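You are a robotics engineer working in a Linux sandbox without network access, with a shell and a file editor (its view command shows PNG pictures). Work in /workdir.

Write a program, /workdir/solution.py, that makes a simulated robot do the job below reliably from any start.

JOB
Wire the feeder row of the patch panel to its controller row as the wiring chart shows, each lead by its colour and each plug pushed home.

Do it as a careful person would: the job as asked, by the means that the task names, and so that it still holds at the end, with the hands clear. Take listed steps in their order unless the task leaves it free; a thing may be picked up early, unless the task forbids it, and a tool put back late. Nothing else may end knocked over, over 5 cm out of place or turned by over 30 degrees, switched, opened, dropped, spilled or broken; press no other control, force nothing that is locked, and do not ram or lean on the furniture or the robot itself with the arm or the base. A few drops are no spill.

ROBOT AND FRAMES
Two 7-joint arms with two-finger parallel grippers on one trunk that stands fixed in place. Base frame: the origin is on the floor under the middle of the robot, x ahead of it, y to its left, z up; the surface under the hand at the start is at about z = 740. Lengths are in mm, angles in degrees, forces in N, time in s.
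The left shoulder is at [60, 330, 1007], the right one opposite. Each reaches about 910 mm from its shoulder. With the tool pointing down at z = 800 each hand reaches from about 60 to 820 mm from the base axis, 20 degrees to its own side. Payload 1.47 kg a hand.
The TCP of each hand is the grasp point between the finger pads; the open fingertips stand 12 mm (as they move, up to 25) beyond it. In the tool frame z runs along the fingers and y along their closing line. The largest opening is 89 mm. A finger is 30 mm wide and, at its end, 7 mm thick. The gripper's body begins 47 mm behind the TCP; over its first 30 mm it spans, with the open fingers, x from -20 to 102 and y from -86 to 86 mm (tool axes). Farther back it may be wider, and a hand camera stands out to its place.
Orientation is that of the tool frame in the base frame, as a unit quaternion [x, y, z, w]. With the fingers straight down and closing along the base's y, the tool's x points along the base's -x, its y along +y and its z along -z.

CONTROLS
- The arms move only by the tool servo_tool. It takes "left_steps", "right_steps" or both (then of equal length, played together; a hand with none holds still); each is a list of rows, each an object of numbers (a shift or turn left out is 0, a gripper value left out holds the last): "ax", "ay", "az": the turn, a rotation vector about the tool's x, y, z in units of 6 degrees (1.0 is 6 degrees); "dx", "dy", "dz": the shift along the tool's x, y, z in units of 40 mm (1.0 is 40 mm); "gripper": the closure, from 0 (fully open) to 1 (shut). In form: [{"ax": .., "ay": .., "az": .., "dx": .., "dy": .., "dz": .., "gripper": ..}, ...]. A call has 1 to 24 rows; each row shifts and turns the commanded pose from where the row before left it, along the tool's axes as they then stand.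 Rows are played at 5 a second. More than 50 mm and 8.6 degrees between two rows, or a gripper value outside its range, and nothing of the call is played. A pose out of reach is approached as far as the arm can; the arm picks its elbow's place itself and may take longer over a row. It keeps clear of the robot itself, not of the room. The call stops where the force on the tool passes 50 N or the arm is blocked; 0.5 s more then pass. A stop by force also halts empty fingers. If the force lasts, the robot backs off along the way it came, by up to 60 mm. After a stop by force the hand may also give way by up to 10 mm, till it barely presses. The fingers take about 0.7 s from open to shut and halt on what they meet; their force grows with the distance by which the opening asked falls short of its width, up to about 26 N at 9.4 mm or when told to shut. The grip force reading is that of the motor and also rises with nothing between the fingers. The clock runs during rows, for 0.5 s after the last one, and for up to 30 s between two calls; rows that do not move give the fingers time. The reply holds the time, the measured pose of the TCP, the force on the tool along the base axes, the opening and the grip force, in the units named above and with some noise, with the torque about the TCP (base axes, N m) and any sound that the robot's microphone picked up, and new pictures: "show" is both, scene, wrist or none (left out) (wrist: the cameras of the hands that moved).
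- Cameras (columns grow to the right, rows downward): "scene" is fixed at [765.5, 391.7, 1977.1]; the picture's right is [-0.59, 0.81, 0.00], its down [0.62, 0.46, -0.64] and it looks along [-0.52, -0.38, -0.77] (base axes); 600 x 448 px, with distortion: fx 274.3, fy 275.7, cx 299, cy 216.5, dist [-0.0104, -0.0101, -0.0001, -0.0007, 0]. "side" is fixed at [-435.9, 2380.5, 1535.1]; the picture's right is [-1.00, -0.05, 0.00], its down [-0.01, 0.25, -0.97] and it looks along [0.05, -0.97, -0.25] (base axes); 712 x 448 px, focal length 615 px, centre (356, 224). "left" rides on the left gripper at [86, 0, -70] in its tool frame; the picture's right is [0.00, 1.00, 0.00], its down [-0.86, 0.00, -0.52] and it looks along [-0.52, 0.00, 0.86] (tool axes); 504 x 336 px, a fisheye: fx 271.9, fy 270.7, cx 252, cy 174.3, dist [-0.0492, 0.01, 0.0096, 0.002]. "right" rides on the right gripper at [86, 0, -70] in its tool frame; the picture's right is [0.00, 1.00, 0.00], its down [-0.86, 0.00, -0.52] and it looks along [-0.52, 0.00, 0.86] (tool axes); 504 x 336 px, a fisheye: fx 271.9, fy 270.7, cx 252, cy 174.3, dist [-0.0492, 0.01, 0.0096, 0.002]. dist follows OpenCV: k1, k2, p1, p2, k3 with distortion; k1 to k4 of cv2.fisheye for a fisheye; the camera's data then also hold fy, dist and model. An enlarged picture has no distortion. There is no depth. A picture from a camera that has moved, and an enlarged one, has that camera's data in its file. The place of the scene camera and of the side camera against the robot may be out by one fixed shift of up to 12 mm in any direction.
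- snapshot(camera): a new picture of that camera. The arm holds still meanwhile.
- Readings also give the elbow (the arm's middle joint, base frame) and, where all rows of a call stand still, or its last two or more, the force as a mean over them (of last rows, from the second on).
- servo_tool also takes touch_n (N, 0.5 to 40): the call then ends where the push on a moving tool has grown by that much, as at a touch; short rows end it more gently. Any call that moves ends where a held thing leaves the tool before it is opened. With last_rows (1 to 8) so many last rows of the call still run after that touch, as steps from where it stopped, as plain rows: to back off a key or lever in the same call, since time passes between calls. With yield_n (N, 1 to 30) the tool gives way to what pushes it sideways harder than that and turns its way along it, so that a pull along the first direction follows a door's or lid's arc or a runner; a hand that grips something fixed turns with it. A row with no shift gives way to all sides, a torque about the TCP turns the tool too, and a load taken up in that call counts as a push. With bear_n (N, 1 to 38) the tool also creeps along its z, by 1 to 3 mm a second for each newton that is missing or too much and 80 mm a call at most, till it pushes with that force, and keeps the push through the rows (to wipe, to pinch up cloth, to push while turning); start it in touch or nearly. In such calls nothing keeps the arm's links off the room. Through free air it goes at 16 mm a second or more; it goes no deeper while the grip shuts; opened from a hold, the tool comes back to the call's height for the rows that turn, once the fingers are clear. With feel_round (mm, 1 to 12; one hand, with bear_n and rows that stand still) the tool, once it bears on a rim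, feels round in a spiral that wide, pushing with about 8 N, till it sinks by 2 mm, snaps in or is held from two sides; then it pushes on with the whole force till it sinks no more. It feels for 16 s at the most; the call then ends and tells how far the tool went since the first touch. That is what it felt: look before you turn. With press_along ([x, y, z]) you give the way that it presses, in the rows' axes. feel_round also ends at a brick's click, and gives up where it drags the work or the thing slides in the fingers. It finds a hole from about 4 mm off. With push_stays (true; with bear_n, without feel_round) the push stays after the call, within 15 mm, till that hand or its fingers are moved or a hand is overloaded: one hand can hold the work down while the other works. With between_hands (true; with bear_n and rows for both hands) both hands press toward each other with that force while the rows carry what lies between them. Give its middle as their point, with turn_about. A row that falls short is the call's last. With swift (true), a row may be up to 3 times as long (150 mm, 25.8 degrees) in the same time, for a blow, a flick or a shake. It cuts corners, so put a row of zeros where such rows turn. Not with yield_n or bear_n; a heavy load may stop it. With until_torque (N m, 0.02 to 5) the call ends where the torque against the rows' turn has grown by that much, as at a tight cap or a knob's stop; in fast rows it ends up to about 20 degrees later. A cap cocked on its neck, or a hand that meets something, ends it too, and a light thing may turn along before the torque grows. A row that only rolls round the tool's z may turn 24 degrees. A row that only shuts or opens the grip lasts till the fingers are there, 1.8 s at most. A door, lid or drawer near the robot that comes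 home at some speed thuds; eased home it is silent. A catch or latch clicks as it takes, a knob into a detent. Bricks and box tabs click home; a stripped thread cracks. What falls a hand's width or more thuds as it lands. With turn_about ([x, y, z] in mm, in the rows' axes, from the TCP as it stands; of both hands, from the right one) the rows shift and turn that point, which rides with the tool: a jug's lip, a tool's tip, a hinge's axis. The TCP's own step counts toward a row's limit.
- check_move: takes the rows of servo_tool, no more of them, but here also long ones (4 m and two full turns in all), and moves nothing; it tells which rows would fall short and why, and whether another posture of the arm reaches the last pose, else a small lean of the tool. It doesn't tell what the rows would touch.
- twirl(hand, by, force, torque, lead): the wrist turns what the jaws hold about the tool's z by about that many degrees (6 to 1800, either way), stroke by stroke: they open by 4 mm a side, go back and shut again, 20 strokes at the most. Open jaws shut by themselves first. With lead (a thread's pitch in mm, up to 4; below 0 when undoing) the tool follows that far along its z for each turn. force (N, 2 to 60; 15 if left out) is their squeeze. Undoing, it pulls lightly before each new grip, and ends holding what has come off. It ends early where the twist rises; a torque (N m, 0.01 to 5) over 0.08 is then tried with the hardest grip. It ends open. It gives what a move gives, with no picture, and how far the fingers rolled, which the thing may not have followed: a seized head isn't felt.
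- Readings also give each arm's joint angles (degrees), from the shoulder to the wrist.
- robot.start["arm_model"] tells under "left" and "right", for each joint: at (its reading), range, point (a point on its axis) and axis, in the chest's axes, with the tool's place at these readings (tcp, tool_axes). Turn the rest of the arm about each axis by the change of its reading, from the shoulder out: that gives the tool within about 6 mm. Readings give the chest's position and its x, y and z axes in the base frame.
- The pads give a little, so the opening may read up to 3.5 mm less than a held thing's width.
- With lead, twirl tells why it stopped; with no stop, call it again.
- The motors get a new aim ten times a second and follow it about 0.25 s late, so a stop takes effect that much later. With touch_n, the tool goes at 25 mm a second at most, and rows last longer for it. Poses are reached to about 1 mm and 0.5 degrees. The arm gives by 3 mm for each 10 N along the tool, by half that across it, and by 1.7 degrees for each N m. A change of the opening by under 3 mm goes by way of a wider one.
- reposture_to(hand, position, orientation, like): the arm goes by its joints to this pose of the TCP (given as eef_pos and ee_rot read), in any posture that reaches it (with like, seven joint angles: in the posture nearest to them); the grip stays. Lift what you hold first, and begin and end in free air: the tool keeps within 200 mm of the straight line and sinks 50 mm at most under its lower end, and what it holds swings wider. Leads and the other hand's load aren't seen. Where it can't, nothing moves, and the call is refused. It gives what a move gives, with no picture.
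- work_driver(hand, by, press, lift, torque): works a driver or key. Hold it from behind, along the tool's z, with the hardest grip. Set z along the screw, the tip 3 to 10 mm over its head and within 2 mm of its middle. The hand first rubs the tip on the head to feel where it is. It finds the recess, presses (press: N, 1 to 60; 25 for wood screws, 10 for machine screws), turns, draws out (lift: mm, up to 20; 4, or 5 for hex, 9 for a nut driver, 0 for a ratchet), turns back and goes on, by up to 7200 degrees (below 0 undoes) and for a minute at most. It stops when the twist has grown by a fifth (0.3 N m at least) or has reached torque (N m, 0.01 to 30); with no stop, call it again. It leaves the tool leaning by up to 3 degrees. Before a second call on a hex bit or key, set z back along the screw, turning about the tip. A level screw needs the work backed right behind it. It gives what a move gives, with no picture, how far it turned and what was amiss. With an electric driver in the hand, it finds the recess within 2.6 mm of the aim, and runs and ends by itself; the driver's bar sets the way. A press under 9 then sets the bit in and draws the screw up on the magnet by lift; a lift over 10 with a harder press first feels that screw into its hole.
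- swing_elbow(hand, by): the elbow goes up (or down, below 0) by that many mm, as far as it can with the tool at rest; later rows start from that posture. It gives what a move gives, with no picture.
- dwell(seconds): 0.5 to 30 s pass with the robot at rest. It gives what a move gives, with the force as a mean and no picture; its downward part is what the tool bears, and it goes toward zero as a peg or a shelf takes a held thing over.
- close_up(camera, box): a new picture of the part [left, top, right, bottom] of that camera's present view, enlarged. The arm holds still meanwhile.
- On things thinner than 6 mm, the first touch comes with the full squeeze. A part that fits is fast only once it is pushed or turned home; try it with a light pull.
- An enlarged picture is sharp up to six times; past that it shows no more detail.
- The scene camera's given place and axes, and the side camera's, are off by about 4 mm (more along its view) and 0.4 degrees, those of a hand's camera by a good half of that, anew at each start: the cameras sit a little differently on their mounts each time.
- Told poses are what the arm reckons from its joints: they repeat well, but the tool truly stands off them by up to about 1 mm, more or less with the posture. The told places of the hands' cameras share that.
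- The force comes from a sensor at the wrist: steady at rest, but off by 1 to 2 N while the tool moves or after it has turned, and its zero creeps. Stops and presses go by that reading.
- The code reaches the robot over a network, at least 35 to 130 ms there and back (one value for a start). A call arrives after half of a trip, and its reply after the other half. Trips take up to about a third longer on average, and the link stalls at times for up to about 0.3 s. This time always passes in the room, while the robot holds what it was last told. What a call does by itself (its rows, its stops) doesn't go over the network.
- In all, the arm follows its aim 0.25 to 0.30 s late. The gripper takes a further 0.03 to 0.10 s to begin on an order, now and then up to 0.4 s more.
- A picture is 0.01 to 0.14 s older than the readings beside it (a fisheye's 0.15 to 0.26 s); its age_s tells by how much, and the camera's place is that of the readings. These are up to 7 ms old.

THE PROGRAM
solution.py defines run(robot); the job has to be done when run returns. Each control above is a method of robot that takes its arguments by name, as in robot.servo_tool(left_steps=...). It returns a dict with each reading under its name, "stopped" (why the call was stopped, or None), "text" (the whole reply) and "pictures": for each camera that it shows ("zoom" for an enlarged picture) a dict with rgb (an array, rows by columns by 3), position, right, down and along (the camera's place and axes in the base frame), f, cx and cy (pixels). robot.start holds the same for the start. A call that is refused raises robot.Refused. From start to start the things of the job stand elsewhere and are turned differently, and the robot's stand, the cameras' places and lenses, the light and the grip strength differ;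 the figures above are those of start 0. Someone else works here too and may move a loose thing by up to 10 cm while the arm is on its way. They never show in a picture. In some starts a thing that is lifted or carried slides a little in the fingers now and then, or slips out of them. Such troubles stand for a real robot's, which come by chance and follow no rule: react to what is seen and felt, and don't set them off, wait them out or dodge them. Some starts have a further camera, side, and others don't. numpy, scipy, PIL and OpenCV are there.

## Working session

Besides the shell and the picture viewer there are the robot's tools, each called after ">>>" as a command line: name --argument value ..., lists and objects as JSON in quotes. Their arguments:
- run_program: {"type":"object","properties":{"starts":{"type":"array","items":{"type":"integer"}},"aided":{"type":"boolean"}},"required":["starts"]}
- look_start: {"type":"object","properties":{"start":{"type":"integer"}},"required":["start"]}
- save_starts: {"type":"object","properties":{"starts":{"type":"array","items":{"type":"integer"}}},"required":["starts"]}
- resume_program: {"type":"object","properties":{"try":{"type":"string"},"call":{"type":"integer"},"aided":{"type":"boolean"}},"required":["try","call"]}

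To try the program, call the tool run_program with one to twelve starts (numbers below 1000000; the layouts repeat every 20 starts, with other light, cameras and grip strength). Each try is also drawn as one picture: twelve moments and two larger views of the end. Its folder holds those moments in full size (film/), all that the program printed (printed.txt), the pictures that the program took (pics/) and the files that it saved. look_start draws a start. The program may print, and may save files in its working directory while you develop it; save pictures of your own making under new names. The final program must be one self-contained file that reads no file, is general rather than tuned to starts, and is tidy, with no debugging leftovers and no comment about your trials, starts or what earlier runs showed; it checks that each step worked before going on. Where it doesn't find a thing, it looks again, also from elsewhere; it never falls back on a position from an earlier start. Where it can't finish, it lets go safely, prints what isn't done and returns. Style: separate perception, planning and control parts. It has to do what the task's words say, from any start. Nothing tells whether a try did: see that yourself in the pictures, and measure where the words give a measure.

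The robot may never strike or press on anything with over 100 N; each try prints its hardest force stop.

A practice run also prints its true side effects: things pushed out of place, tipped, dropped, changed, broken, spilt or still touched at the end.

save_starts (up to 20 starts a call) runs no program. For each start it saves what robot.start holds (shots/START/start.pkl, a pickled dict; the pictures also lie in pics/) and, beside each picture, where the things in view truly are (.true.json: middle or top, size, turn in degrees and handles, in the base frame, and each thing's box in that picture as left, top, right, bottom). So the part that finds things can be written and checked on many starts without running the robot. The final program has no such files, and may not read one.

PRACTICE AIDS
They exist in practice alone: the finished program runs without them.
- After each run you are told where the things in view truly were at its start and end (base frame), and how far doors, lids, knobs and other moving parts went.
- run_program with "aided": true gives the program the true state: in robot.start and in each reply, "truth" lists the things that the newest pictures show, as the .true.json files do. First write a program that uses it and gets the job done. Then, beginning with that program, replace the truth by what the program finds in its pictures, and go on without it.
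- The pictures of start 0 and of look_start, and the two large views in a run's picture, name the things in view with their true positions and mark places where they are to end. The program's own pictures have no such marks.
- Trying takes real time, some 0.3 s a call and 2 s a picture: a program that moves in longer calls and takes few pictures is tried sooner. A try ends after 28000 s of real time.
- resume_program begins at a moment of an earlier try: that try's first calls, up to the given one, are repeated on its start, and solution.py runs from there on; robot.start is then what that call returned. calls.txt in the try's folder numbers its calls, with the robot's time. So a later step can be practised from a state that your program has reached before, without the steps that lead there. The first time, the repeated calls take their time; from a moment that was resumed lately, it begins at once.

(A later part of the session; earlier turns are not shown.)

```bash
cd /workdir; ls; ls src runs; cat mk.sh; wc -l src/*; cat src/a_head.py src/b_view.py
```

```text
body.py
cal009.pkl
cal011.pkl
dev.py
fake.py
lib0.py
lib1.py
log.sh
mk.sh
mont.py
pics
runs
shots
show.sh
solution.py
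src
start0
t_cal.py
t_col.py
t_hang.py
t_lying.py
t_prof.py
t_prof2.py
t_x.py
tools.py
v
runs:
002_start0
003_start0
004_start0
005_start0
006_start0
007_start0
008_start0
008_start18
008_start4
009_start0
010_start0
010_start1
010_start2
010_start3
010_start4
010_start5
010_start6
010_start7
010_start8
010_start9
011_start1
011_start12
011_start13
011_start15
011_start19
011_start5
011_start6
011_start8

src:
a_head.py
b_view.py
c_panel.py
d_colour.py
e_plug.py
e_sight.py
g_control.py
x_data1.py
z_dev.py
#!/bin/bash
# mk.sh [x-file] : development build;  mk.sh final : clean build
cd /workdir
if [ "$1" = final ]; then cat src/[a-w]_*.py > solution.py; else cat src/[a-w]_*.py $1 src/z_dev.py > solution.py; fi
python3 -m pyflakes solution.py 2>/dev/null | head; python3 -c "import ast;ast.parse(open('solution.py').read())"; wc -l solution.py
   88 src/a_head.py
  110 src/b_view.py
  116 src/c_panel.py
   35 src/d_colour.py
  146 src/e_plug.py
  134 src/e_sight.py
  110 src/g_control.py
   26 src/x_data1.py
   42 src/z_dev.py
  807 total
"""Wires the feeder row of a patch panel to its controller row as the chart shows.

Lengths are in mm and angles in degrees, in the base frame unless a name says otherwise.
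"""
from collections import namedtuple

import cv2
import numpy as np
from scipy import ndimage
from scipy.optimize import least_squares, linear_sum_assignment
from scipy.spatial.transform import Rotation

HANDS = ("left", "right")
OTHER = {"left": "right", "right": "left"}
SIDE = {"left": 1.0, "right": -1.0}
UP = np.array([0.0, 0.0, 1.0])

# The panel.
TABLE_HEIGHT = 740.0
PANEL_HEIGHT = 40.0
PANEL_HALF = np.array([66.0, 166.0])
FEEDER, CONTROLLER = 0, 1
COLUMNS = 7
SOCKET_PITCH = 45.0
ROW_GAP = 66.0
SOCKET_RADIUS = 8.5

# The hands.
FULL_OPENING = 88.8
FINGER_END = 25.0
FINGER_HALF_WIDTH = 15.0
CAMERA_IN_TOOL = np.array([86.0, 0.0, -70.0])


class Trouble(Exception):
    """A step did not work out."""


def unit(v):
    v = np.asarray(v, float)
    return v / np.linalg.norm(v, axis=-1, keepdims=True)


def heading(degrees):
    """The level unit vector with this azimuth."""
    return np.array([np.cos(np.radians(degrees)), np.sin(np.radians(degrees)), 0.0])


def azimuth(v):
    return float(np.degrees(np.arctan2(v[1], v[0])))


def unwrap(angle, near):
    return near + (angle - near + 180.0) % 360.0 - 180.0


def attitude(yaw, pitch, roll=0.0):
    """Tool axes. Yaw is the azimuth of the hand's camera, and at pitch 0 the fingers point down.

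    With a positive pitch they point towards the camera's side; roll tips them to the left of it.
    """
    turn = Rotation.from_euler("ZYX", [yaw, -pitch, roll], degrees=True).as_matrix()
    return turn * [1.0, -1.0, -1.0]


class Pose(namedtuple("Pose", "position yaw pitch roll", defaults=(0.0, 0.0))):
    """A pose of the TCP; see attitude for its angles."""

    @classmethod
    def placing(cls, tool_point, point, yaw, pitch=0.0, roll=0.0):
        """The pose that puts a point of the tool at a given place."""
        return cls(np.asarray(point, float) - attitude(yaw, pitch, roll) @ tool_point, yaw, pitch, roll)

    @property
    def axes(self):
        return attitude(self.yaw, self.pitch, self.roll)

    def shifted(self, by):
        return self._replace(position=self.position + by)

    def to_base(self, tool_point):
        return self.position + np.asarray(tool_point) @ self.axes.T

    def to_tool(self, point):
        return (np.asarray(point) - self.position) @ self.axes

    def towards(self, other, share):
        return Pose(*(a + (b - a) * share for a, b in zip(self, other)))


# --------------------------------------------------------------------------------------
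# Perception: cameras
# --------------------------------------------------------------------------------------

class Lens:
    """What has been learnt about one camera: how it sits on its mount, and its colour cast."""

    def __init__(self):
        self.mount = np.zeros(6)
        self.gain = np.ones(3)


class View:
    """A picture with the camera that took it."""

    def __init__(self, picture, lens=None):
        lens = lens or Lens()
        self.picture = picture
        self.rgb = np.asarray(picture["rgb"], np.float32) * lens.gain.astype(np.float32)
        self.size = np.array(self.rgb.shape[1::-1])
        self.focal = np.array([picture["f"], picture.get("fy", picture["f"])], float)
        self.centre = np.array([picture["cx"], picture["cy"]], float)
        self.dist = picture["dist"] if picture.get("model") == "fisheye" else None
        self.remount(lens.mount)

    def remount(self, mount):
        axes = np.column_stack([self.picture[k] for k in ("right", "down", "along")]).astype(float)
        self.position = np.asarray(self.picture["position"], float) + axes @ mount[:3]
        self.axes = axes @ Rotation.from_rotvec(mount[3:], degrees=True).as_matrix()

    def _fisheye(self, angle):
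        return angle * np.polyval([*self.dist[3::-1], 1.0], angle ** 2)

    def project(self, points):
        local = (np.asarray(points, float) - self.position) @ self.axes
        flat, depth = local[..., :2], local[..., 2:]
        if self.dist is None:
            return self.centre + self.focal * flat / np.maximum(depth, 1e-3)
        radius = np.linalg.norm(flat, axis=-1, keepdims=True) + 1e-9
        return self.centre + self.focal * flat / radius * self._fisheye(np.arctan2(radius, depth))

    def ray(self, pixels):
        flat = (np.asarray(pixels, float) - self.centre) / self.focal
        radius = np.linalg.norm(flat, axis=-1, keepdims=True) + 1e-9
        angle = np.arctan(radius)
        if self.dist is not None:
            angle = radius.copy()
            for _ in range(8):
                angle = angle * radius / self._fisheye(angle)
        return np.concatenate([flat / radius * np.sin(angle), np.cos(angle)], -1) @ self.axes.T

    def on_level(self, pixels, height):
        ray = self.ray(pixels)
        return self.position + ray * (height - self.position[2]) / ray[..., 2:]

    def inside(self, pixels, margin=1.0):
        return np.all((pixels >= margin) & (pixels <= self.size - 1 - margin), axis=-1)

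    def sample(self, pixels, image=None):
        """The image (the picture, if none is given) at an array of pixels with two leading axes."""
        pixels = np.asarray(pixels, np.float32)
        return cv2.remap(self.rgb if image is None else image, pixels[..., 0], pixels[..., 1],
                         cv2.INTER_LINEAR, borderMode=cv2.BORDER_REPLICATE)

    def box_round(self, points, margin):
        """The square of the picture that shows these points, with a margin in pixels."""
        pixels = self.project(points).reshape(-1, 2)
        low, high = pixels.min(0), pixels.max(0)
        half = np.clip((high - low).max() / 2 + margin, 42, self.size[1] / 2)
        middle = np.clip((low + high) / 2, half, self.size - half)
        return [int(round(v)) for v in (*(middle - half), *(middle + half))]


class Map:
    """A picture redrawn on a plane, a pixel to a step; rows run along the first axis."""

    def __init__(self, view, middle, half, step=1.0, axes=((1, 0, 0), (0, 1, 0))):
        self.axes = np.array(axes, float) * step
        count = (2 * np.asarray(half) / step).astype(int) + 1
        self.origin = np.asarray(middle, float) - (count - 1) / 2 @ self.axes
        self.points = self.place(np.moveaxis(np.indices(count), 0, -1))
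        pixels = view.project(self.points)
        self.seen = view.inside(pixels)
        self.rgb = view.sample(pixels)

    def place(self, cells):
        return self.origin + np.asarray(cells, float) @ self.axes


def peaks(score, spacing, least, most):
    """Cells of the strongest local maxima, the best first."""
    cells = np.argwhere((score >= ndimage.maximum_filter(score, spacing)) & (score > least))
    return cells[np.argsort(-score[tuple(cells.T)])[:most]]


def ring_mean(image, inner, outer):
    radius = np.hypot(*(np.indices((2 * int(outer) + 1,) * 2) - int(outer)))
    kernel = ((radius >= inner) & (radius <= outer)).astype(np.float32)
    return cv2.filter2D(image, -1, kernel / kernel.sum())


def crest(values):
    """Where each row of values peaks, between its samples, and how high."""
    rows = np.arange(len(values))
    best = np.argmax(values[:, 1:-1], axis=1) + 1
    before, top, after = (values[rows, best + k] for k in (-1, 0, 1))
    bend = np.minimum(before - 2 * top + after, -1e-9)
    return best + np.clip(0.5 * (before - after) / bend, -1, 1), top
```

```bash
cd /workdir; cat src/c_panel.py src/d_colour.py
```

```text
# --------------------------------------------------------------------------------------
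# Perception: the panel
# --------------------------------------------------------------------------------------

class Panel:
    """The panel's top. Its first axis points away from the robot, its second to the left."""

    def __init__(self, middle, yaw):
        self.middle, self.yaw = np.asarray(middle, float), yaw
        self.axes = np.array([heading(yaw), heading(yaw + 90), UP])
        self.top = self.middle[2]
        self.table = self.top - PANEL_HEIGHT
        rows, columns = np.indices((2, COLUMNS))
        self.sockets = self.place(np.stack(
            [(rows - 0.5) * ROW_GAP, ((COLUMNS - 1) / 2 - columns) * SOCKET_PITCH, 0 * rows], -1))

    def place(self, local):
        return self.middle + np.asarray(local, float) @ self.axes

    def local(self, points):
        return (np.asarray(points, float) - self.middle) @ self.axes.T

    def distance(self, points):
        """Level distance from the panel's walls, below 0 within them."""
        beyond = np.abs(self.local(points)[..., :2]) - PANEL_HALF
        return np.linalg.norm(np.maximum(beyond, 0), axis=-1) + np.minimum(beyond.max(-1), 0)


def find_panel(view):
    """The panel whose grid of sockets best explains the dark discs in the picture, or None."""
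    height = TABLE_HEIGHT + PANEL_HEIGHT
    level = Map(view, (450, 0, height), (300, 450))
    grey = level.rgb.mean(-1)
    score = (1 - ring_mean(grey, 0, 7) / (ring_mean(grey, 11, 14) + 10)) * level.seen
    discs = level.place(peaks(score, 15, 0.3, 80))
    best, most = None, 10.0
    for first in discs:
        for second in discs:
            span = second - first
            gaps = round(np.linalg.norm(span) / SOCKET_PITCH)
            if not 3 <= gaps < COLUMNS or abs(np.linalg.norm(span) / gaps - SOCKET_PITCH) > 3 \
                    or span[1] <= abs(span[0]):
                continue
            offsets = Panel(np.zeros(3), azimuth(span) - 90).sockets * np.linalg.norm(span) / gaps / SOCKET_PITCH
            for anchor in offsets[:, gaps:].reshape(-1, 3):
                miss = np.linalg.norm((first - anchor + offsets)[..., None, :] - discs, axis=-1).min(-1)
                count = np.maximum(1 - (miss / 6) ** 2, 0).sum()
                if count > most:
                    best, most = Panel(first - anchor, azimuth(span) - 90), count
    return best


def fit_socket(view, guess, search=6.0):
    """Middle and radius of a socket's dark disc on the level of the guess, or None."""
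    level = Map(view, guess, (search + 14, search + 14), 0.5)
    grey = level.rgb.mean(-1)
    score = 1 - ring_mean(grey, 8, 16) / (ring_mean(grey, 20, 24) + 10)
    score[np.linalg.norm(level.points - guess, axis=-1) > search] = 0
    if score.max() < 0.25:
        return None
    middle = level.place(np.unravel_index(score.argmax(), score.shape))
    spokes = np.array([heading(a) for a in np.arange(0, 360, 5)])
    radii = np.arange(-3, 3.01, 0.1) + SOCKET_RADIUS
    design = np.column_stack([spokes[:, :2], np.ones(len(spokes))])
    for _ in range(2):
        pixels = view.project(middle + spokes[:, None] * radii[:, None])
        rise = ndimage.gaussian_filter1d(view.sample(pixels).mean(-1), 3, order=1, mode="nearest")
        where, strength = crest(rise)
        found = radii[0] + 0.1 * where
        usable = view.inside(pixels).all(1) & (strength > 0.25 * np.percentile(strength, 75))
        if usable.mean() < 0.6:
            return None
        fit = least_squares(lambda x: (design @ x - found)[usable], [0, 0, SOCKET_RADIUS],
                            loss="cauchy", f_scale=0.15)
        middle = middle + [*fit.x[:2], 0]
    if np.sum(np.abs(fit.fun) < 0.5) < 0.55 * len(spokes) or abs(fit.x[2] - SOCKET_RADIUS) > 1.0:
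        return None
    return middle, fit.x[2]


def sight_sockets(view, panel):
    """The pixel of each free socket that the picture shows, by row and column."""
    sights = {}
    for index in np.ndindex(2, COLUMNS):
        if view.inside(view.project(panel.sockets[index]), 10):
            disc = fit_socket(view, panel.sockets[index], 9.0)
            if disc is not None:
                sights[index] = view.project(disc[0])
    return sights


def calibrate(views, panel):
    """Fits the panel's place and both cameras' mounts to the sockets in views of (hand, View)."""
    sighted = [(hand, view, sight_sockets(view, panel)) for hand, view in views]
    sighted = [item for item in sighted if len(item[2]) >= 5]
    if any(sum(item[0] == hand for item in sighted) < 2 for hand in HANDS):
        return None
    spread = np.tile([2.5, 2.5, 5.0, 0.25, 0.25, 0.25], 2)

    def unpack(x):
        return Panel(x[:3], x[3]), dict(zip(HANDS, x[4:16].reshape(2, 6))), x[16:].reshape(-1, 3)

    def residuals(x):
        trial, mounts, arm_errors = unpack(x)
        parts = [x[4:16] / spread, arm_errors.ravel() / 0.6]
        for (hand, view, sights), arm_error in zip(sighted, arm_errors):
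            view.remount(mounts[hand])
            places = np.array([trial.sockets[index] for index in sights]) + arm_error
            parts.append((view.project(places) - list(sights.values())).ravel() / 0.3)
        return np.concatenate(parts)

    start = np.concatenate([panel.middle, [panel.yaw], np.zeros(12 + 3 * len(sighted))])
    fit = least_squares(residuals, start, loss="soft_l1", f_scale=2.0, x_scale="jac")
    return unpack(fit.x)[:2] if np.median(np.abs(fit.fun)) < 2 else None


# --------------------------------------------------------------------------------------
# Perception: colours
# --------------------------------------------------------------------------------------

PANEL_GREY = 200.0
# Hue, the farthest it may be off, and the least saturation, with the panel's grey taken as neutral.
HUES = {"red": (3, 13, 0.50), "orange": (24, 12, 0.58), "yellow": (49, 14, 0.52),
        "green": (130, 30, 0.35), "blue": (223, 24, 0.28), "purple": (274, 26, 0.28)}
COLOURS = (*HUES, "white")


def ramp(values, zero, one):
    return np.clip((values - zero) / (one - zero), 0, 1)


def likeness(rgb, colour):
    """How much each pixel looks like a lead of this colour, or like the table, from 0 to 1."""
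    hue, saturation, value = np.moveaxis(cv2.cvtColor(rgb, cv2.COLOR_RGB2HSV), -1, 0)
    if colour == "white":
        greenness = (rgb[..., 1] - rgb[..., ::2].mean(-1)) / (value + 1)
        return ramp(saturation, 0.25, 0.15) * ramp(greenness, 0.13, 0.07) * ramp(value, 60, 90)
    if colour == "table":
        return ramp(np.abs(hue - 135), 50, 35) * ramp(saturation, 0.08, 0.14) * ramp(saturation, 0.48, 0.38)
    middle, reach, least = HUES[colour]
    off = np.abs((hue - middle + 180) % 360 - 180)
    return ramp(off, reach, 0.65 * reach) * ramp(saturation * value / (value + 10), least - 0.07, least + 0.07) \
        * ramp(value, 15, 35)


def white_balance(views, panel):
    """The gain for each channel that makes the panel's grey half neutral in these views."""
    between = (panel.sockets[CONTROLLER:, 1:] + panel.sockets[CONTROLLER:, :-1]) / 2
    return PANEL_GREY / np.median(np.concatenate([view.sample(view.project(between))[0] for view in views]), axis=0)
```

```bash
cd /workdir; cat src/e_plug.py src/e_sight.py
```

```text
# --------------------------------------------------------------------------------------
# Perception: plugs
# --------------------------------------------------------------------------------------

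# Profiles of a plug's parts: distance from the barrel's middle towards the pin, and radius.
BARREL_RADIUS = 7.0
BARREL_FACE = 14.5
PIN_TIP = 30.0
PROFILES = {"pin": ((BARREL_FACE, 2.0), (PIN_TIP - 0.8, 2.0), (PIN_TIP, 1.2)),
            "barrel": ((BARREL_FACE, 6.0), (13.5, BARREL_RADIUS), (-14.5, BARREL_RADIUS), (-16.0, 5.5)),
            "sleeve": ((-16.0, 4.0), (-24.0, 2.65)),
            "cable": ((-23.0, 3.5), (-40.0, 6.0))}
ALL_PARTS = ("pin", "barrel", "sleeve")


class Plug(namedtuple("Plug", "middle axis")):
    """The middle of a plug's barrel, and the direction in which its pin points."""

    def at(self, distance):
        return self.middle + distance * self.axis

    @property
    def tip(self):
        return self.at(PIN_TIP)

    @property
    def across(self):
        first = unit(np.cross(self.axis, np.eye(3)[np.abs(self.axis).argmin()]))
        return np.array([first, np.cross(self.axis, first)])

    def surface(self, part):
        angles = np.linspace(0, 2 * np.pi, 48, endpoint=False)
        circle = np.column_stack([np.cos(angles), np.sin(angles)]) @ self.across
        return np.concatenate([self.at(distance) + radius * circle for distance, radius in PROFILES[part]])

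    def in_tool(self, pose):
        return Plug(pose.to_tool(self.middle), self.axis @ pose.axes)

    def in_base(self, pose):
        return Plug(pose.to_base(self.middle), pose.axes @ self.axis)


def find_barrels(plane, colour, least=0.5):
    """Plugs of this colour that lie about in the plane of a Map, as (score, Plug), the best first."""
    like = likeness(cv2.GaussianBlur(plane.rgb, (0, 0), 0.8), colour) * plane.seen
    cells = np.moveaxis(np.indices((45, 45)) - 22.0, 0, -1)
    angles = np.arange(0, 180, 7.5)
    scores = []
    for angle in angles:
        along, across = cells @ heading(angle)[:2], cells @ heading(angle + 90)[:2]
        zones = [(np.abs(along) < 13) & (np.abs(across) < 5),
                 (np.abs(along) < 13) & (np.abs(np.abs(across) - 12) < 2),
                 (np.abs(np.abs(along) - 19.5) < 2) & (np.abs(np.abs(across) - 6.5) < 1.5)]
        kernel = sum(weight * zone / zone.sum() for weight, zone in zip((1.0, -1.0, -0.3), zones))
        scores.append(cv2.filter2D(like, -1, kernel.astype(np.float32)))
    best = np.max(scores, axis=0)
    found = []
    for cell in peaks(best, 17, least, 24):
        if any(np.linalg.norm(plane.place(cell) - plug.middle) < 12 for _, plug in found):
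            continue
        direction = heading(angles[np.argmax([score[tuple(cell)] for score in scores])])[:2]
        tails = [cable_length(like, cell, sign * direction) for sign in (1, -1)]
        if tails[0] > tails[1]:
            direction = -direction
        found.append((best[tuple(cell)] * (0.5 + 0.5 * max(tails)), Plug(plane.place(cell), direction @ plane.axes)))
    return sorted(found, key=lambda item: -item[0])


def cable_length(like, cell, direction):
    """The share of a fan behind a barrel that has a cable across it, from 0 to 1."""
    fan = np.array([heading(azimuth(direction) + turn)[:2] for turn in range(-35, 36, 5)])
    points = cell + 16 * direction + np.arange(2, 38, 2.0)[:, None, None] * fan
    return float(ramp(ndimage.map_coordinates(like, np.moveaxis(points, -1, 0), order=1).max(1), 0.05, 0.4).mean())


def outline(view, plug, parts, spacing=1.0):
    """Points on the outline of these parts as the view shows it, their outward normals and their parts."""
    hulls = {}
    for part in PROFILES:
        points = plug.surface(part)
        pixels = view.project(points).astype(np.float32)
        corners = cv2.convexHull(pixels, returnPoints=False)[:, 0]
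        hulls[part] = points[corners], pixels[corners]
    scale = view.focal[0] / np.linalg.norm(plug.middle - view.position)
    found = []
    for part in parts:
        points, pixels = (np.concatenate([loop, loop[:1]]) for loop in hulls[part])
        sides = np.diff(pixels, axis=0)
        run = np.concatenate([[0], np.cumsum(np.linalg.norm(sides, axis=1))])
        for position in np.interp(np.arange(0, run[-1], spacing * scale), run, np.arange(len(run))):
            k = int(position)
            pixel = pixels[k] + (position - k) * sides[k]
            if all(cv2.pointPolygonTest(hulls[other][1], pixel.tolist(), True) < -0.7 * scale
                   for other in PROFILES if other != part):
                found.append((points[k] + (position - k) * (points[k + 1] - points[k]),
                              unit([sides[k, 1], -sides[k, 0]]), part))
    return [np.array(column) for column in zip(*found)]


def find_edges(view, like, points, normals, coloured, reach):
    """How far outward of each point the plug's edge lies, in mm, and whether there is one."""
    scale = view.focal[0] / np.linalg.norm(points - view.position, axis=1)
    offsets = np.arange(-reach - 1.5, reach + 1.51, 0.1)
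    pixels = view.project(points)[:, None] + (normals * scale[:, None])[:, None] * offsets[:, None]
    blur = max(1.5, 8 / scale.mean())
    slope = np.linalg.norm(ndimage.gaussian_filter1d(view.sample(pixels), blur, axis=1, order=1), axis=-1)
    wide = blur + 4
    drop = -ndimage.gaussian_filter1d(view.sample(pixels, like), wide, axis=1, order=1) * wide * np.sqrt(2 * np.pi)
    drop[~coloured] = np.exp(-0.5 * (offsets / reach) ** 2)
    where, strength = crest((slope * ramp(drop, 0.15, 0.5))[:, 14:-14])
    return offsets[14] + 0.1 * where, (strength * blur > 3) & view.inside(pixels).all(1), scale


def fit_plug(view, colour, guess, spread, tilt, parts=("barrel", "sleeve"), reaches=(7, 4, 2, 1, 1), hidden=None):
    """Fits a plug's outline to the picture. Returns the plug and the share of its outline that was found.

    spread (mm) and tilt (rad) tell how far the guess may be off, as matrices whose rows are independent
    errors; hidden tells which points the picture cannot show.
    """
    like = likeness(cv2.GaussianBlur(view.rgb, (0, 0), 1.0), colour)
    spread, tilt = np.asarray(spread, float), np.asarray(tilt, float)
    errors = np.zeros(len(spread) + len(tilt))
    plug, support = guess, 0.0
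    for reach in reaches:
        points, normals, owners = outline(view, plug, parts)
        if hidden is not None:
            shown = ~hidden(points)
            points, normals, owners = points[shown], normals[shown], owners[shown]
        offsets, found, scale = find_edges(view, like, points, normals, owners != "pin", reach)
        if found.sum() < 10:
            return guess, 0.0
        moves = [*spread, *(np.cross(turn, points - plug.middle) for turn in tilt)]
        slopes = np.column_stack([((view.project(points + 1e-3 * move) - view.project(points)) * normals).sum(1)
                                  for move in moves]) * 1e3 / scale[:, None]
        change = np.zeros_like(errors)
        for tolerance in reach * np.array([1.0, 0.5, 0.25, 0.15, 0.15]):
            weights = found / (1 + ((offsets - slopes @ change) / tolerance) ** 2) ** 2 / (2 * tolerance) ** 2
            change = np.linalg.solve(slopes.T * weights @ slopes + np.eye(len(errors)),
                                     slopes.T @ (weights * offsets) - errors)
        errors += change
        plug = Plug(guess.middle + errors[:len(spread)] @ spread,
                    Rotation.from_rotvec(errors[len(spread):] @ tilt).apply(guess.axis))
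        support = np.mean(found & (np.abs(offsets - slopes @ change) < np.maximum(0.35, 0.7 / scale)))
    return plug, float(support)


def find_lying(view, colour, panel, chart):
    """The plugs of this colour that lie on the table or the panel, as (score, Plug)."""
    found = []
    for height, half in ((panel.table, (300, 520)), (panel.top, PANEL_HALF)):
        on_table = height < panel.top
        plane = Map(view, panel.place((100 * on_table, 0, height - panel.top + BARREL_RADIUS)), half)
        ground = ring_mean(likeness(plane.rgb, "table"), 12, 28)
        for score, plug in find_barrels(plane, colour):
            cell = tuple(np.round(plug.middle - plane.origin)[:2].astype(int))
            if on_table and (panel.distance(plug.middle) < 0 or chart.clearance(plug.middle) < 0 or ground[cell] < 0.25):
                continue
            if score > 0.55:
                found.append((score, plug))
    return found


def clutter(view, plug, colour):
    """How much of other things lies across a plug, or where the fingers come down beside it."""
    across = unit(np.cross(UP, plug.axis))
    plane = Map(view, plug.middle, (17, 20), 1.0, (plug.axis, across))
    along, aside = np.abs(np.indices(plane.seen.shape) - np.array([17, 20])[:, None, None])
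    others = np.max([likeness(plane.rgb, other) for other in COLOURS if other != colour], axis=0)
    beside = np.maximum(others, likeness(plane.rgb, colour))[aside > 10].mean()
    return beside + 3 * others[(aside < 7) & (along < 14)].mean()


def refine_lying(view, colour, plug):
    """A closer fit of a lying plug, whichever way it points, with the share of its outline found."""
    across = unit(np.cross(UP, plug.axis))
    fits = [fit_plug(view, colour, Plug(plug.middle, sign * plug.axis), np.diag([8.0, 8.0, 1.5]),
                     [0.3 * UP, 0.08 * across], reaches=(5, 3, 2, 1)) for sign in (1, -1)]
    return max(fits, key=lambda fit: fit[1])


def find_hanging(view, colour, expected):
    """The plug that hangs about the expected place, or None."""
    ahead = unit(expected - view.position)
    aside = unit(np.cross(ahead, UP))
    plane = Map(view, expected, (90, 90), 1.0, (aside, np.cross(aside, ahead)))
    fits = []
    for _, candidate in find_barrels(plane, colour, 0.35)[:4]:
        plug, support = refine_hanging(view, colour, Plug(candidate.middle, -UP), 30.0, (7, 7, 4, 2, 1, 1))
        if support > 0.55 and plug.axis[2] < -0.8 and np.linalg.norm(plug.middle - expected) < 90:
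            fits.append((support, plug))
    return max(fits, key=lambda fit: fit[0])[1] if fits else None


def refine_hanging(view, colour, plug, spread=10.0, reaches=(7, 4, 2, 1)):
    plug, _ = fit_plug(view, colour, plug, spread * np.eye(3), 0.2 * plug.across, reaches=reaches)
    return fit_plug(view, colour, plug, 3 * np.eye(3), 0.1 * plug.across, ALL_PARTS, (1.5, 1))


def refine_held(view, colour, plug, pose):
    """Where a plug, given in the tool's frame, now sits between the pads, and the share of its outline found."""
    def hidden(points):
        local = pose.to_tool(points)
        return (local[:, 2] < FINGER_END) & (np.abs(local[:, 1]) > BARREL_RADIUS - 1.5)

    x, y, z = pose.axes.T
    rough, _ = fit_plug(view, colour, plug.in_base(pose), [3 * x, 0.7 * y, 3 * z], [0.1 * y, 0.01 * x],
                        reaches=(6, 3, 1.5), hidden=hidden)
    fine, support = fit_plug(view, colour, rough, [2 * x, 0.7 * y, 2 * z], [0.1 * y, 0.02 * x], ALL_PARTS,
                             (2.5, 1.5, 1, 0.7), hidden)
    return fine.in_tool(pose), support


def locate_socket(view, socket):
    """The socket's middle as this picture places it, or its known place if something covers it."""
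    disc = fit_socket(view, socket)
    if disc is None:
        return socket
    ray = unit(disc[0] - view.position)
    return view.position + ray * (ray @ (socket - view.position))


# --------------------------------------------------------------------------------------
# Perception: the chart
# --------------------------------------------------------------------------------------

class Chart(namedtuple("Chart", "wiring foot")):
    """The feeder and controller column of each colour, and the two ends of the chart's foot, left first."""

    def clearance(self, points):
        """How far in front of the chart's foot the points are."""
        return (np.asarray(points) - self.foot[0]) @ np.cross(unit(self.foot[1] - self.foot[0]), UP)


def find_sheet(view, panel):
    """Pixels of the corners of the sheet behind the panel, clockwise from its top left, or None."""
    upward = unit(np.array([0.57, 0, 0.82]) @ panel.axes)
    plane = Map(view, panel.place((300, 0, -PANEL_HEIGHT)) + 120 * upward, (230, 330), 1.0, (-upward, -panel.axes[1]))
    smooth = cv2.GaussianBlur(plane.rgb, (0, 0), 1.0)
    darkest = smooth.min(-1)
    paper = plane.seen & (darkest > 0.62 * np.percentile(darkest[130:330, 200:460], 70)) \
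        & (darkest > 0.8 * smooth[..., 1]) & (darkest > 0.72 * smooth.max(-1))
    paper = ndimage.binary_opening(paper, iterations=3)
    labels, count = ndimage.label(ndimage.binary_closing(paper, iterations=7))
    if count == 0:
        return None
    sheet = labels == 1 + np.argmax(np.bincount(labels[130:330, 200:460].ravel(), minlength=count + 1)[1:])
    cells = np.argwhere(sheet)
    corners = cells[[np.argmax(cells @ way) for way in ((-1, -1), (-1, 1), (1, 1), (1, -1))]]
    return view.project(plane.place(corners)) if sheet.sum() > 40000 else None


def read_chart(view, panel):
    """The chart, or None if it does not read as one lead to each socket."""
    corners = find_sheet(view, panel)
    if corners is None:
        return None
    width, height = 400, 280
    warp = cv2.getPerspectiveTransform(np.float32([(0, 0), (width, 0), (width, height), (0, height)]),
                                       np.float32((view.ray(corners) @ view.axes / (view.ray(corners) @ view.axes)[:, 2:])[:, :2]))
    flat = cv2.perspectiveTransform(np.moveaxis(np.indices((height, width))[::-1], 0, -1).astype(np.float32), warp)
    sheet = view.sample(view.project(view.position + np.dstack([flat, np.ones((height, width))]) @ view.axes.T))
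    ends = {}
    for colour in HUES:
        cells = np.argwhere(ring_mean(likeness(sheet, colour), 0, 4)[8:-8, 8:-8] > 0.7) + 8
        if len(cells) < 50:
            return None
        ends[colour] = [cells[np.abs(cells[:, 0] - end) < 5].mean(0) for end in (cells[:, 0].max(), cells[:, 0].min())]
    dots = np.array(list(ends.values()))
    pitch = np.median(np.diff(np.sort(dots[..., 1], axis=0), axis=0))
    exact = (dots[..., 1] - width / 2) / pitch + (COLUMNS - 1) / 2
    columns = np.round(exact).astype(int)
    spare = [set(range(COLUMNS)) - set(row) for row in columns.T]
    dbg('chart', exact.T, np.ptp(dots[..., 0], axis=0))
    if np.abs(exact - columns).max() > 0.35 or np.ptp(dots[..., 0], axis=0).max() > 20 or any(len(s) != 1 for s in spare):
        return None
    wiring = {colour: tuple(map(int, pair)) for colour, pair in zip(ends, columns)}
    wiring["white"] = tuple(s.pop() for s in spare)
    return Chart(wiring, view.on_level(corners[[3, 2]], panel.table))
```

```bash
cd /workdir; cat src/g_control.py src/z_dev.py src/x_data1.py dev.py fake.py t_lying.py
```

```text
# --------------------------------------------------------------------------------------
# Control
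# --------------------------------------------------------------------------------------

class Rig:
    """The robot's arms and hand cameras."""

    def __init__(self, robot):
        self.robot = robot
        self.state = robot.start
        self.sounds = []
        self.lenses = {hand: Lens() for hand in HANDS}
        chest = np.array(robot.start["chest position"], float)
        self.shoulders = {hand: chest + robot.start["arm_model"][hand]["point"][0] for hand in HANDS}
        self.yaws = {hand: 0.0 for hand in HANDS}

    # Readings

    def _note(self, reply):
        self.state = {**self.state, **reply}
        self.sounds += [line for line in reply["text"].splitlines() if line.startswith("heard")]
        return reply

    def heard(self, word, since):
        return any(word in line for line in self.sounds[since:])

    def pose(self, hand):
        axes = Rotation.from_quat(self.state[hand + "_ee_rot"]).as_matrix()
        yaw, pitch, roll = Rotation.from_matrix(axes * [1.0, -1.0, -1.0]).as_euler("ZYX", degrees=True)
        return Pose(np.array(self.state[hand + "_eef_pos"], float), unwrap(yaw, self.yaws[hand]), -pitch, roll)

    def force(self, hand):
        return np.array(self.state[hand + "_wrist_force"], float)

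    def opening(self, hand):
        return self.state[hand + "_opening"]

    def look(self, hand):
        return View(self._note(self.robot.snapshot(camera=hand))["pictures"][hand], self.lenses[hand])

    def look_closely(self, hand, box):
        return View(self._note(self.robot.close_up(camera=hand, box=box))["pictures"]["zoom"], self.lenses[hand])

    # Motion

    def play(self, rows, **options):
        steps = {hand + "_steps": hand_rows for hand, hand_rows in rows.items()}
        return self._note(self.robot.servo_tool(**steps, **options))

    def wait(self, seconds):
        self._note(self.robot.dwell(seconds=seconds))

    def grip(self, hand, opening):
        self.play({hand: [{"gripper": 1 - opening / FULL_OPENING}]})

    @staticmethod
    def _row(start, end):
        shift = start.to_tool(end.position) / 40
        turn = Rotation.from_matrix(start.axes.T @ end.axes).as_rotvec(degrees=True) / 6
        return dict(zip(("dx", "dy", "dz", "ax", "ay", "az"), map(float, (*shift, *turn))))

    def move(self, paths, step=35.0, openings=None, settle=False, **options):
        """Takes each hand through its poses, the hands in step. Returns why it stopped, or None."""
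        paths = {hand: [path] if isinstance(path, Pose) else list(path) for hand, path in paths.items()}
        tracks = {hand: [self.pose(hand)] for hand in paths}
        for goals in zip(*paths.values()):
            legs = [(tracks[hand], tracks[hand][-1], goal) for hand, goal in zip(paths, goals)]
            count = int(np.ceil(max(max(np.linalg.norm(b.position - a.position) / step,
                                        np.linalg.norm(np.subtract(b[1:], a[1:])) / 6.5, 1e-3)
                                    for _, a, b in legs)))
            for track, a, b in legs:
                track += [a.towards(b, (k + 1) / count) for k in range(count)]
        for track in tracks.values():
            track += track[-1:] * (2 if settle else 0)
        for first in range(0, len(next(iter(tracks.values()))) - 1, 24):
            parts = {hand: track[first:first + 25] for hand, track in tracks.items()}
            rows = {hand: [self._row(a, b) for a, b in zip(part, part[1:])] for hand, part in parts.items()}
            for hand, opening in (openings or {}).items():
                rows[hand][0]["gripper"] = 1 - opening / FULL_OPENING
            stopped = self.play(rows, **options)["stopped"]
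            for hand, part in parts.items():
                self.yaws[hand] = part[len(part) // 2 if stopped else -1].yaw
                self.yaws[hand] = self.pose(hand).yaw
            if stopped:
                return stopped
        return None

    def go(self, paths, **options):
        """Like move, but the hands have to arrive."""
        stopped = self.move(paths, **options)
        if stopped:
            raise Trouble(f"a move was stopped: {stopped}")
        for hand, path in paths.items():
            goal, pose = path if isinstance(path, Pose) else path[-1], self.pose(hand)
            if np.linalg.norm(pose.position - goal.position) > 12 or np.abs(np.subtract(pose[1:], goal[1:])).max() > 6:
                raise Trouble(f"the {hand} arm fell short")

    def straighten(self, hand, pose):
        """Goes to a pose in free air by the joints, into a posture with the elbow up."""
        towards = azimuth(pose.position - self.shoulders[hand])
        like = [-SIDE[hand] * towards, 0, 0, 110, 0, 80, SIDE[hand] * (pose.yaw - towards)]
        try:
            self._note(self.robot.reposture_to(
                hand=hand, position=[float(v) for v in pose.position], like=[float(v) for v in like],
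                orientation=[float(v) for v in Rotation.from_matrix(pose.axes).as_quat()]))
        except self.robot.Refused as refusal:
            raise Trouble(f"the {hand} arm cannot change its posture: {refusal}") from refusal
        self.yaws[hand] = pose.yaw


# ---- development only ----
import pickle, time as _time
np.set_printoptions(suppress=True, precision=2, linewidth=200)
_print = print
_log = open('dev.txt', 'w', buffering=1)
def dbg(*a): _print(*a, file=_log)
def print(*a): dbg('>>', *a); _print(*a)
class Spy:
    """Wraps the robot: logs each call and records truth beside each picture."""
    def __init__(s, robot):
        s._r = robot; s.start = robot.start; s.Refused = robot.Refused; s.n = 0; s.log = []
    def __getattr__(s, name):
        f = getattr(s._r, name)
        def call(**kw):
            s.n += 1
            try: l = f(**kw)
            except s.Refused as e:
                dbg(f'  #{s.n} {name} REFUSED {e}'); raise
            if name in ('snapshot', 'close_up'):
                dbg(f"  #{s.n} {name} {kw.get('camera')} {kw.get('box', '')}")
            elif name != 'check_move':
                hs = [h for h in HANDS if h + '_steps' in kw or kw.get('hand') == h]
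                opt = {k: v for k, v in kw.items() if k in ('touch_n', 'bear_n', 'feel_round', 'seconds')}
                for h in hs or [None]:
                    if h: dbg(f"  #{s.n} t={l['time']} {name[:5]} {h[0].upper()} n={len(kw.get(h + '_steps', []))} {opt or ''} p={l[h + '_eef_pos']} F={l[h + '_wrist_force']} op={l[h + '_opening']} J={[round(v) for v in l[h + '_joint angles']]}")
                    else: dbg(f"  #{s.n} t={l['time']} {name} {opt}")
                extra = [x for x in l['text'].split('\n') if x.strip() and not x.startswith(('left_', 'right_', 'time', 'chest', 'left joints', 'right joints'))]
                if extra: dbg('      ', extra)
            s.log.append((s.n, name, {k: v for k, v in kw.items() if not k.endswith('_steps')}, {k: v for k, v in l.items() if k != 'pictures'}))
            if s.n % 20 == 0: s.dump()
            return l
        return call
    def dump(s): pickle.dump(s.log, open('log.pkl', 'wb'))
_run = run
def run(robot):
    spy = Spy(robot)
    try: _run(spy)
    except Exception:
        import traceback; dbg(traceback.format_exc()); _print('CRASH', traceback.format_exc().splitlines()[-1])
    finally: spy.dump()


def run(robot):
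    rig = Rig(robot)
    park = {h: Pose(np.array([380, SIDE[h] * 340, 1050.]), 0.0) for h in HANDS}
    for h in HANDS: rig.straighten(h, park[h])
    rig.go({h: Pose.placing(CAMERA_IN_TOOL, (600, SIDE[h] * 200 + 30, 1130), 0, 10) for h in HANDS}, settle=True)
    views = [(h, rig.look(h)) for h in HANDS]
    rig.go({'right': park['right'], 'left': Pose.placing(CAMERA_IN_TOOL, (520, 80, 1130), 0, 0)}, settle=True)
    views.append(('left', rig.look('left')))
    for h, v in views:
        p = find_panel(v); dbg('panel', h, p and (p.middle, p.yaw))
        if p: panel = p
    views = []
    for h in HANDS:
        s = SIDE[h]
        for yaw, pitch in ((0, 25), (0, -10), (s * 80, 0), (-s * 50, 10)):
            look = attitude(yaw, pitch) @ unit([-0.3, 0, 0.95])
            rig.go({h: Pose.placing(CAMERA_IN_TOOL, panel.middle - 260 * look, yaw, pitch)}, settle=True)
            views.append((h, rig.look(h)))
        if h == 'left':
            rig.go({h: Pose.placing(CAMERA_IN_TOOL, panel.place((130, 0, 260)), 0, 55)}, settle=True)
            v = rig.look(h)
        rig.go({h: park[h]})
    t = _time.process_time()
    r = calibrate(views, panel); dbg('cal', r and (r[0].middle, r[0].yaw, r[1]), _time.process_time() - t)
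"""offline helpers"""
import sys,os,glob,json,pickle,importlib.util,cv2,numpy as np
from mont import mont
np.set_printoptions(suppress=True,precision=2,linewidth=200)
def dbg(*a): print(*a)
def build(extra=None):
    files=sorted(f for f in glob.glob('/workdir/src/[a-w]_*.py'))
    return ''.join(open(f).read() for f in files)
exec(compile(build(),'sol','exec'),globals())
def pic(path):
    path=path.replace('.png','').replace('.json','')
    p=json.load(open(path+'.json')); p['rgb']=cv2.imread(path+'.png')[:,:,::-1].copy(); return p
def pics(d,kind=''):
    return sorted([f for f in glob.glob(d+'/pics/*%s*.png'%kind)],key=lambda x:int(os.path.basename(x).split('_')[0]))
def bgr(a): return np.clip(a[...,::-1],0,255).astype(np.uint8).copy()
def truth0(s):
    t=json.load(open(glob.glob(f'/workdir/shots/{s%20}/pics/*scene*.true.json')[0])); return t['things'] if isinstance(t,dict) else t
def lenses011(s):
    mid,yaw,m=pickle.load(open('/workdir/cal011.pkl','rb'))[s]; panel=Panel(mid,yaw)
    f=[x for x in pics(f'/workdir/runs/011_start{s}') if '000_' not in x]; L={}
    for h in HANDS:
        L[h]=Lens(); L[h].mount=m[h]; cs=[]
        for x in f[3:7]+f[8:]:
            if h in x:
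                v=View(pic(x),L[h]); cs.append(np.median(v.sample(v.project((panel.sockets[1:,1:]+panel.sockets[1:,:-1])/2))[0],0))
        L[h].gain=200/np.median(cs,0)
    return panel,L,[View(pic(x),L[x.split('_')[-1][:-4]]) for x in f]
def draw(view,plug,parts=('pin','barrel','sleeve'),col=(0,255,255),im=None,k=1):
    im=cv2.resize(bgr(view.rgb),None,fx=k,fy=k,interpolation=cv2.INTER_CUBIC) if im is None else im
    for p in view.project(outline(view,plug,parts)[0]): cv2.circle(im,tuple(int(round(x)) for x in (p+0.5)*k-0.5),1,col,-1)
    return im
def facing(view,p):
    d=unit(p-view.position); a=unit(np.cross(d,UP)); return np.array([a,np.cross(a,d)])
"""A crude stand-in robot that catches coding slips before a real try."""
import pickle,numpy as np,runpy,sys,os,json,cv2,glob
from scipy.spatial.transform import Rotation as R
class Refused(Exception): pass
class Robot:
    Refused=Refused
    def __init__(s):
        s.start=pickle.load(open('/workdir/shots/0/start.pkl','rb')); s.s={k:v for k,v in s.start.items() if k not in('pictures','arm_model')}
        s.p=json.load(open('/workdir/runs/009_start0/pics/070_left.json')); s.p['rgb']=cv2.imread('/workdir/runs/009_start0/pics/070_left.png')[:,:,::-1].copy()
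    def servo_tool(s,**k):
        for h in('left','right'):
            p=np.array(s.s[h+'_eef_pos']);A=R.from_quat(s.s[h+'_ee_rot']).as_matrix()
            for r in k.get(h+'_steps',[]):
                d=np.array([r.get(x,0) for x in('dx','dy','dz')])*40;a=np.array([r.get(x,0) for x in('ax','ay','az')])*6
                assert np.linalg.norm(d)<=50 and np.linalg.norm(a)<=8.6,(d,a)
                p=p+A@d;A=A@R.from_rotvec(a,degrees=True).as_matrix()
            s.s[h+'_eef_pos']=list(p);s.s[h+'_ee_rot']=list(R.from_matrix(A).as_quat())
        json.dumps(k); return dict(s.s)
    def reposture_to(s,hand,position,orientation,like): s.s[hand+'_eef_pos']=position;s.s[hand+'_ee_rot']=orientation;return dict(s.s)
    def dwell(s,seconds): return dict(s.s)
    def snapshot(s,camera): return dict(text='',stopped=None,pictures={camera:s.p})
    def close_up(s,camera,box): json.dumps(box); return dict(text='',stopped=None,pictures={'zoom':s.p})
os.makedirs('/tmp/fk',exist_ok=True);os.chdir('/tmp/fk')
runpy.run_path('/workdir/solution.py')['run'](Robot())
from dev import *
import time
for s in (1,5,6,8,12,13,15,19):
    panel,L,vs=lenses011(s); ch=Chart({},np.array([panel.place((290,200,-40)),panel.place((290,-200,-40))]))
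    T=[t for t in truth0(s) if 'plug' in t['name']]
    out=[]; t0=time.time()
    for c in COLOURS:
        for k in (0,1,7):
            for sc,p in find_lying(vs[k],c,panel,ch):
                tt=[t for t in T if t['name'].startswith(c)]
                if tt:
                    t=min(tt,key=lambda t:np.linalg.norm(np.array(t['centre'])-p.middle)); e=np.linalg.norm(np.array(t['centre'])-p.at(3))
                    da=abs(unwrap(azimuth(p.axis),t['yaw']+90)-t['yaw']-90)
                    out.append(f"{c[0]}{sc:.2f}"+(f"[!{e:.0f},{da:.0f},{panel.local(p.middle).round()}]" if e>5 or da>15 else ''))
                else: out.append(f"{c[0]}{sc:.2f}{panel.local(p.middle)[:2].round()}{azimuth(p.axis):.0f}")
    print(s,round(time.time()-t0,1),' '.join(out))
```

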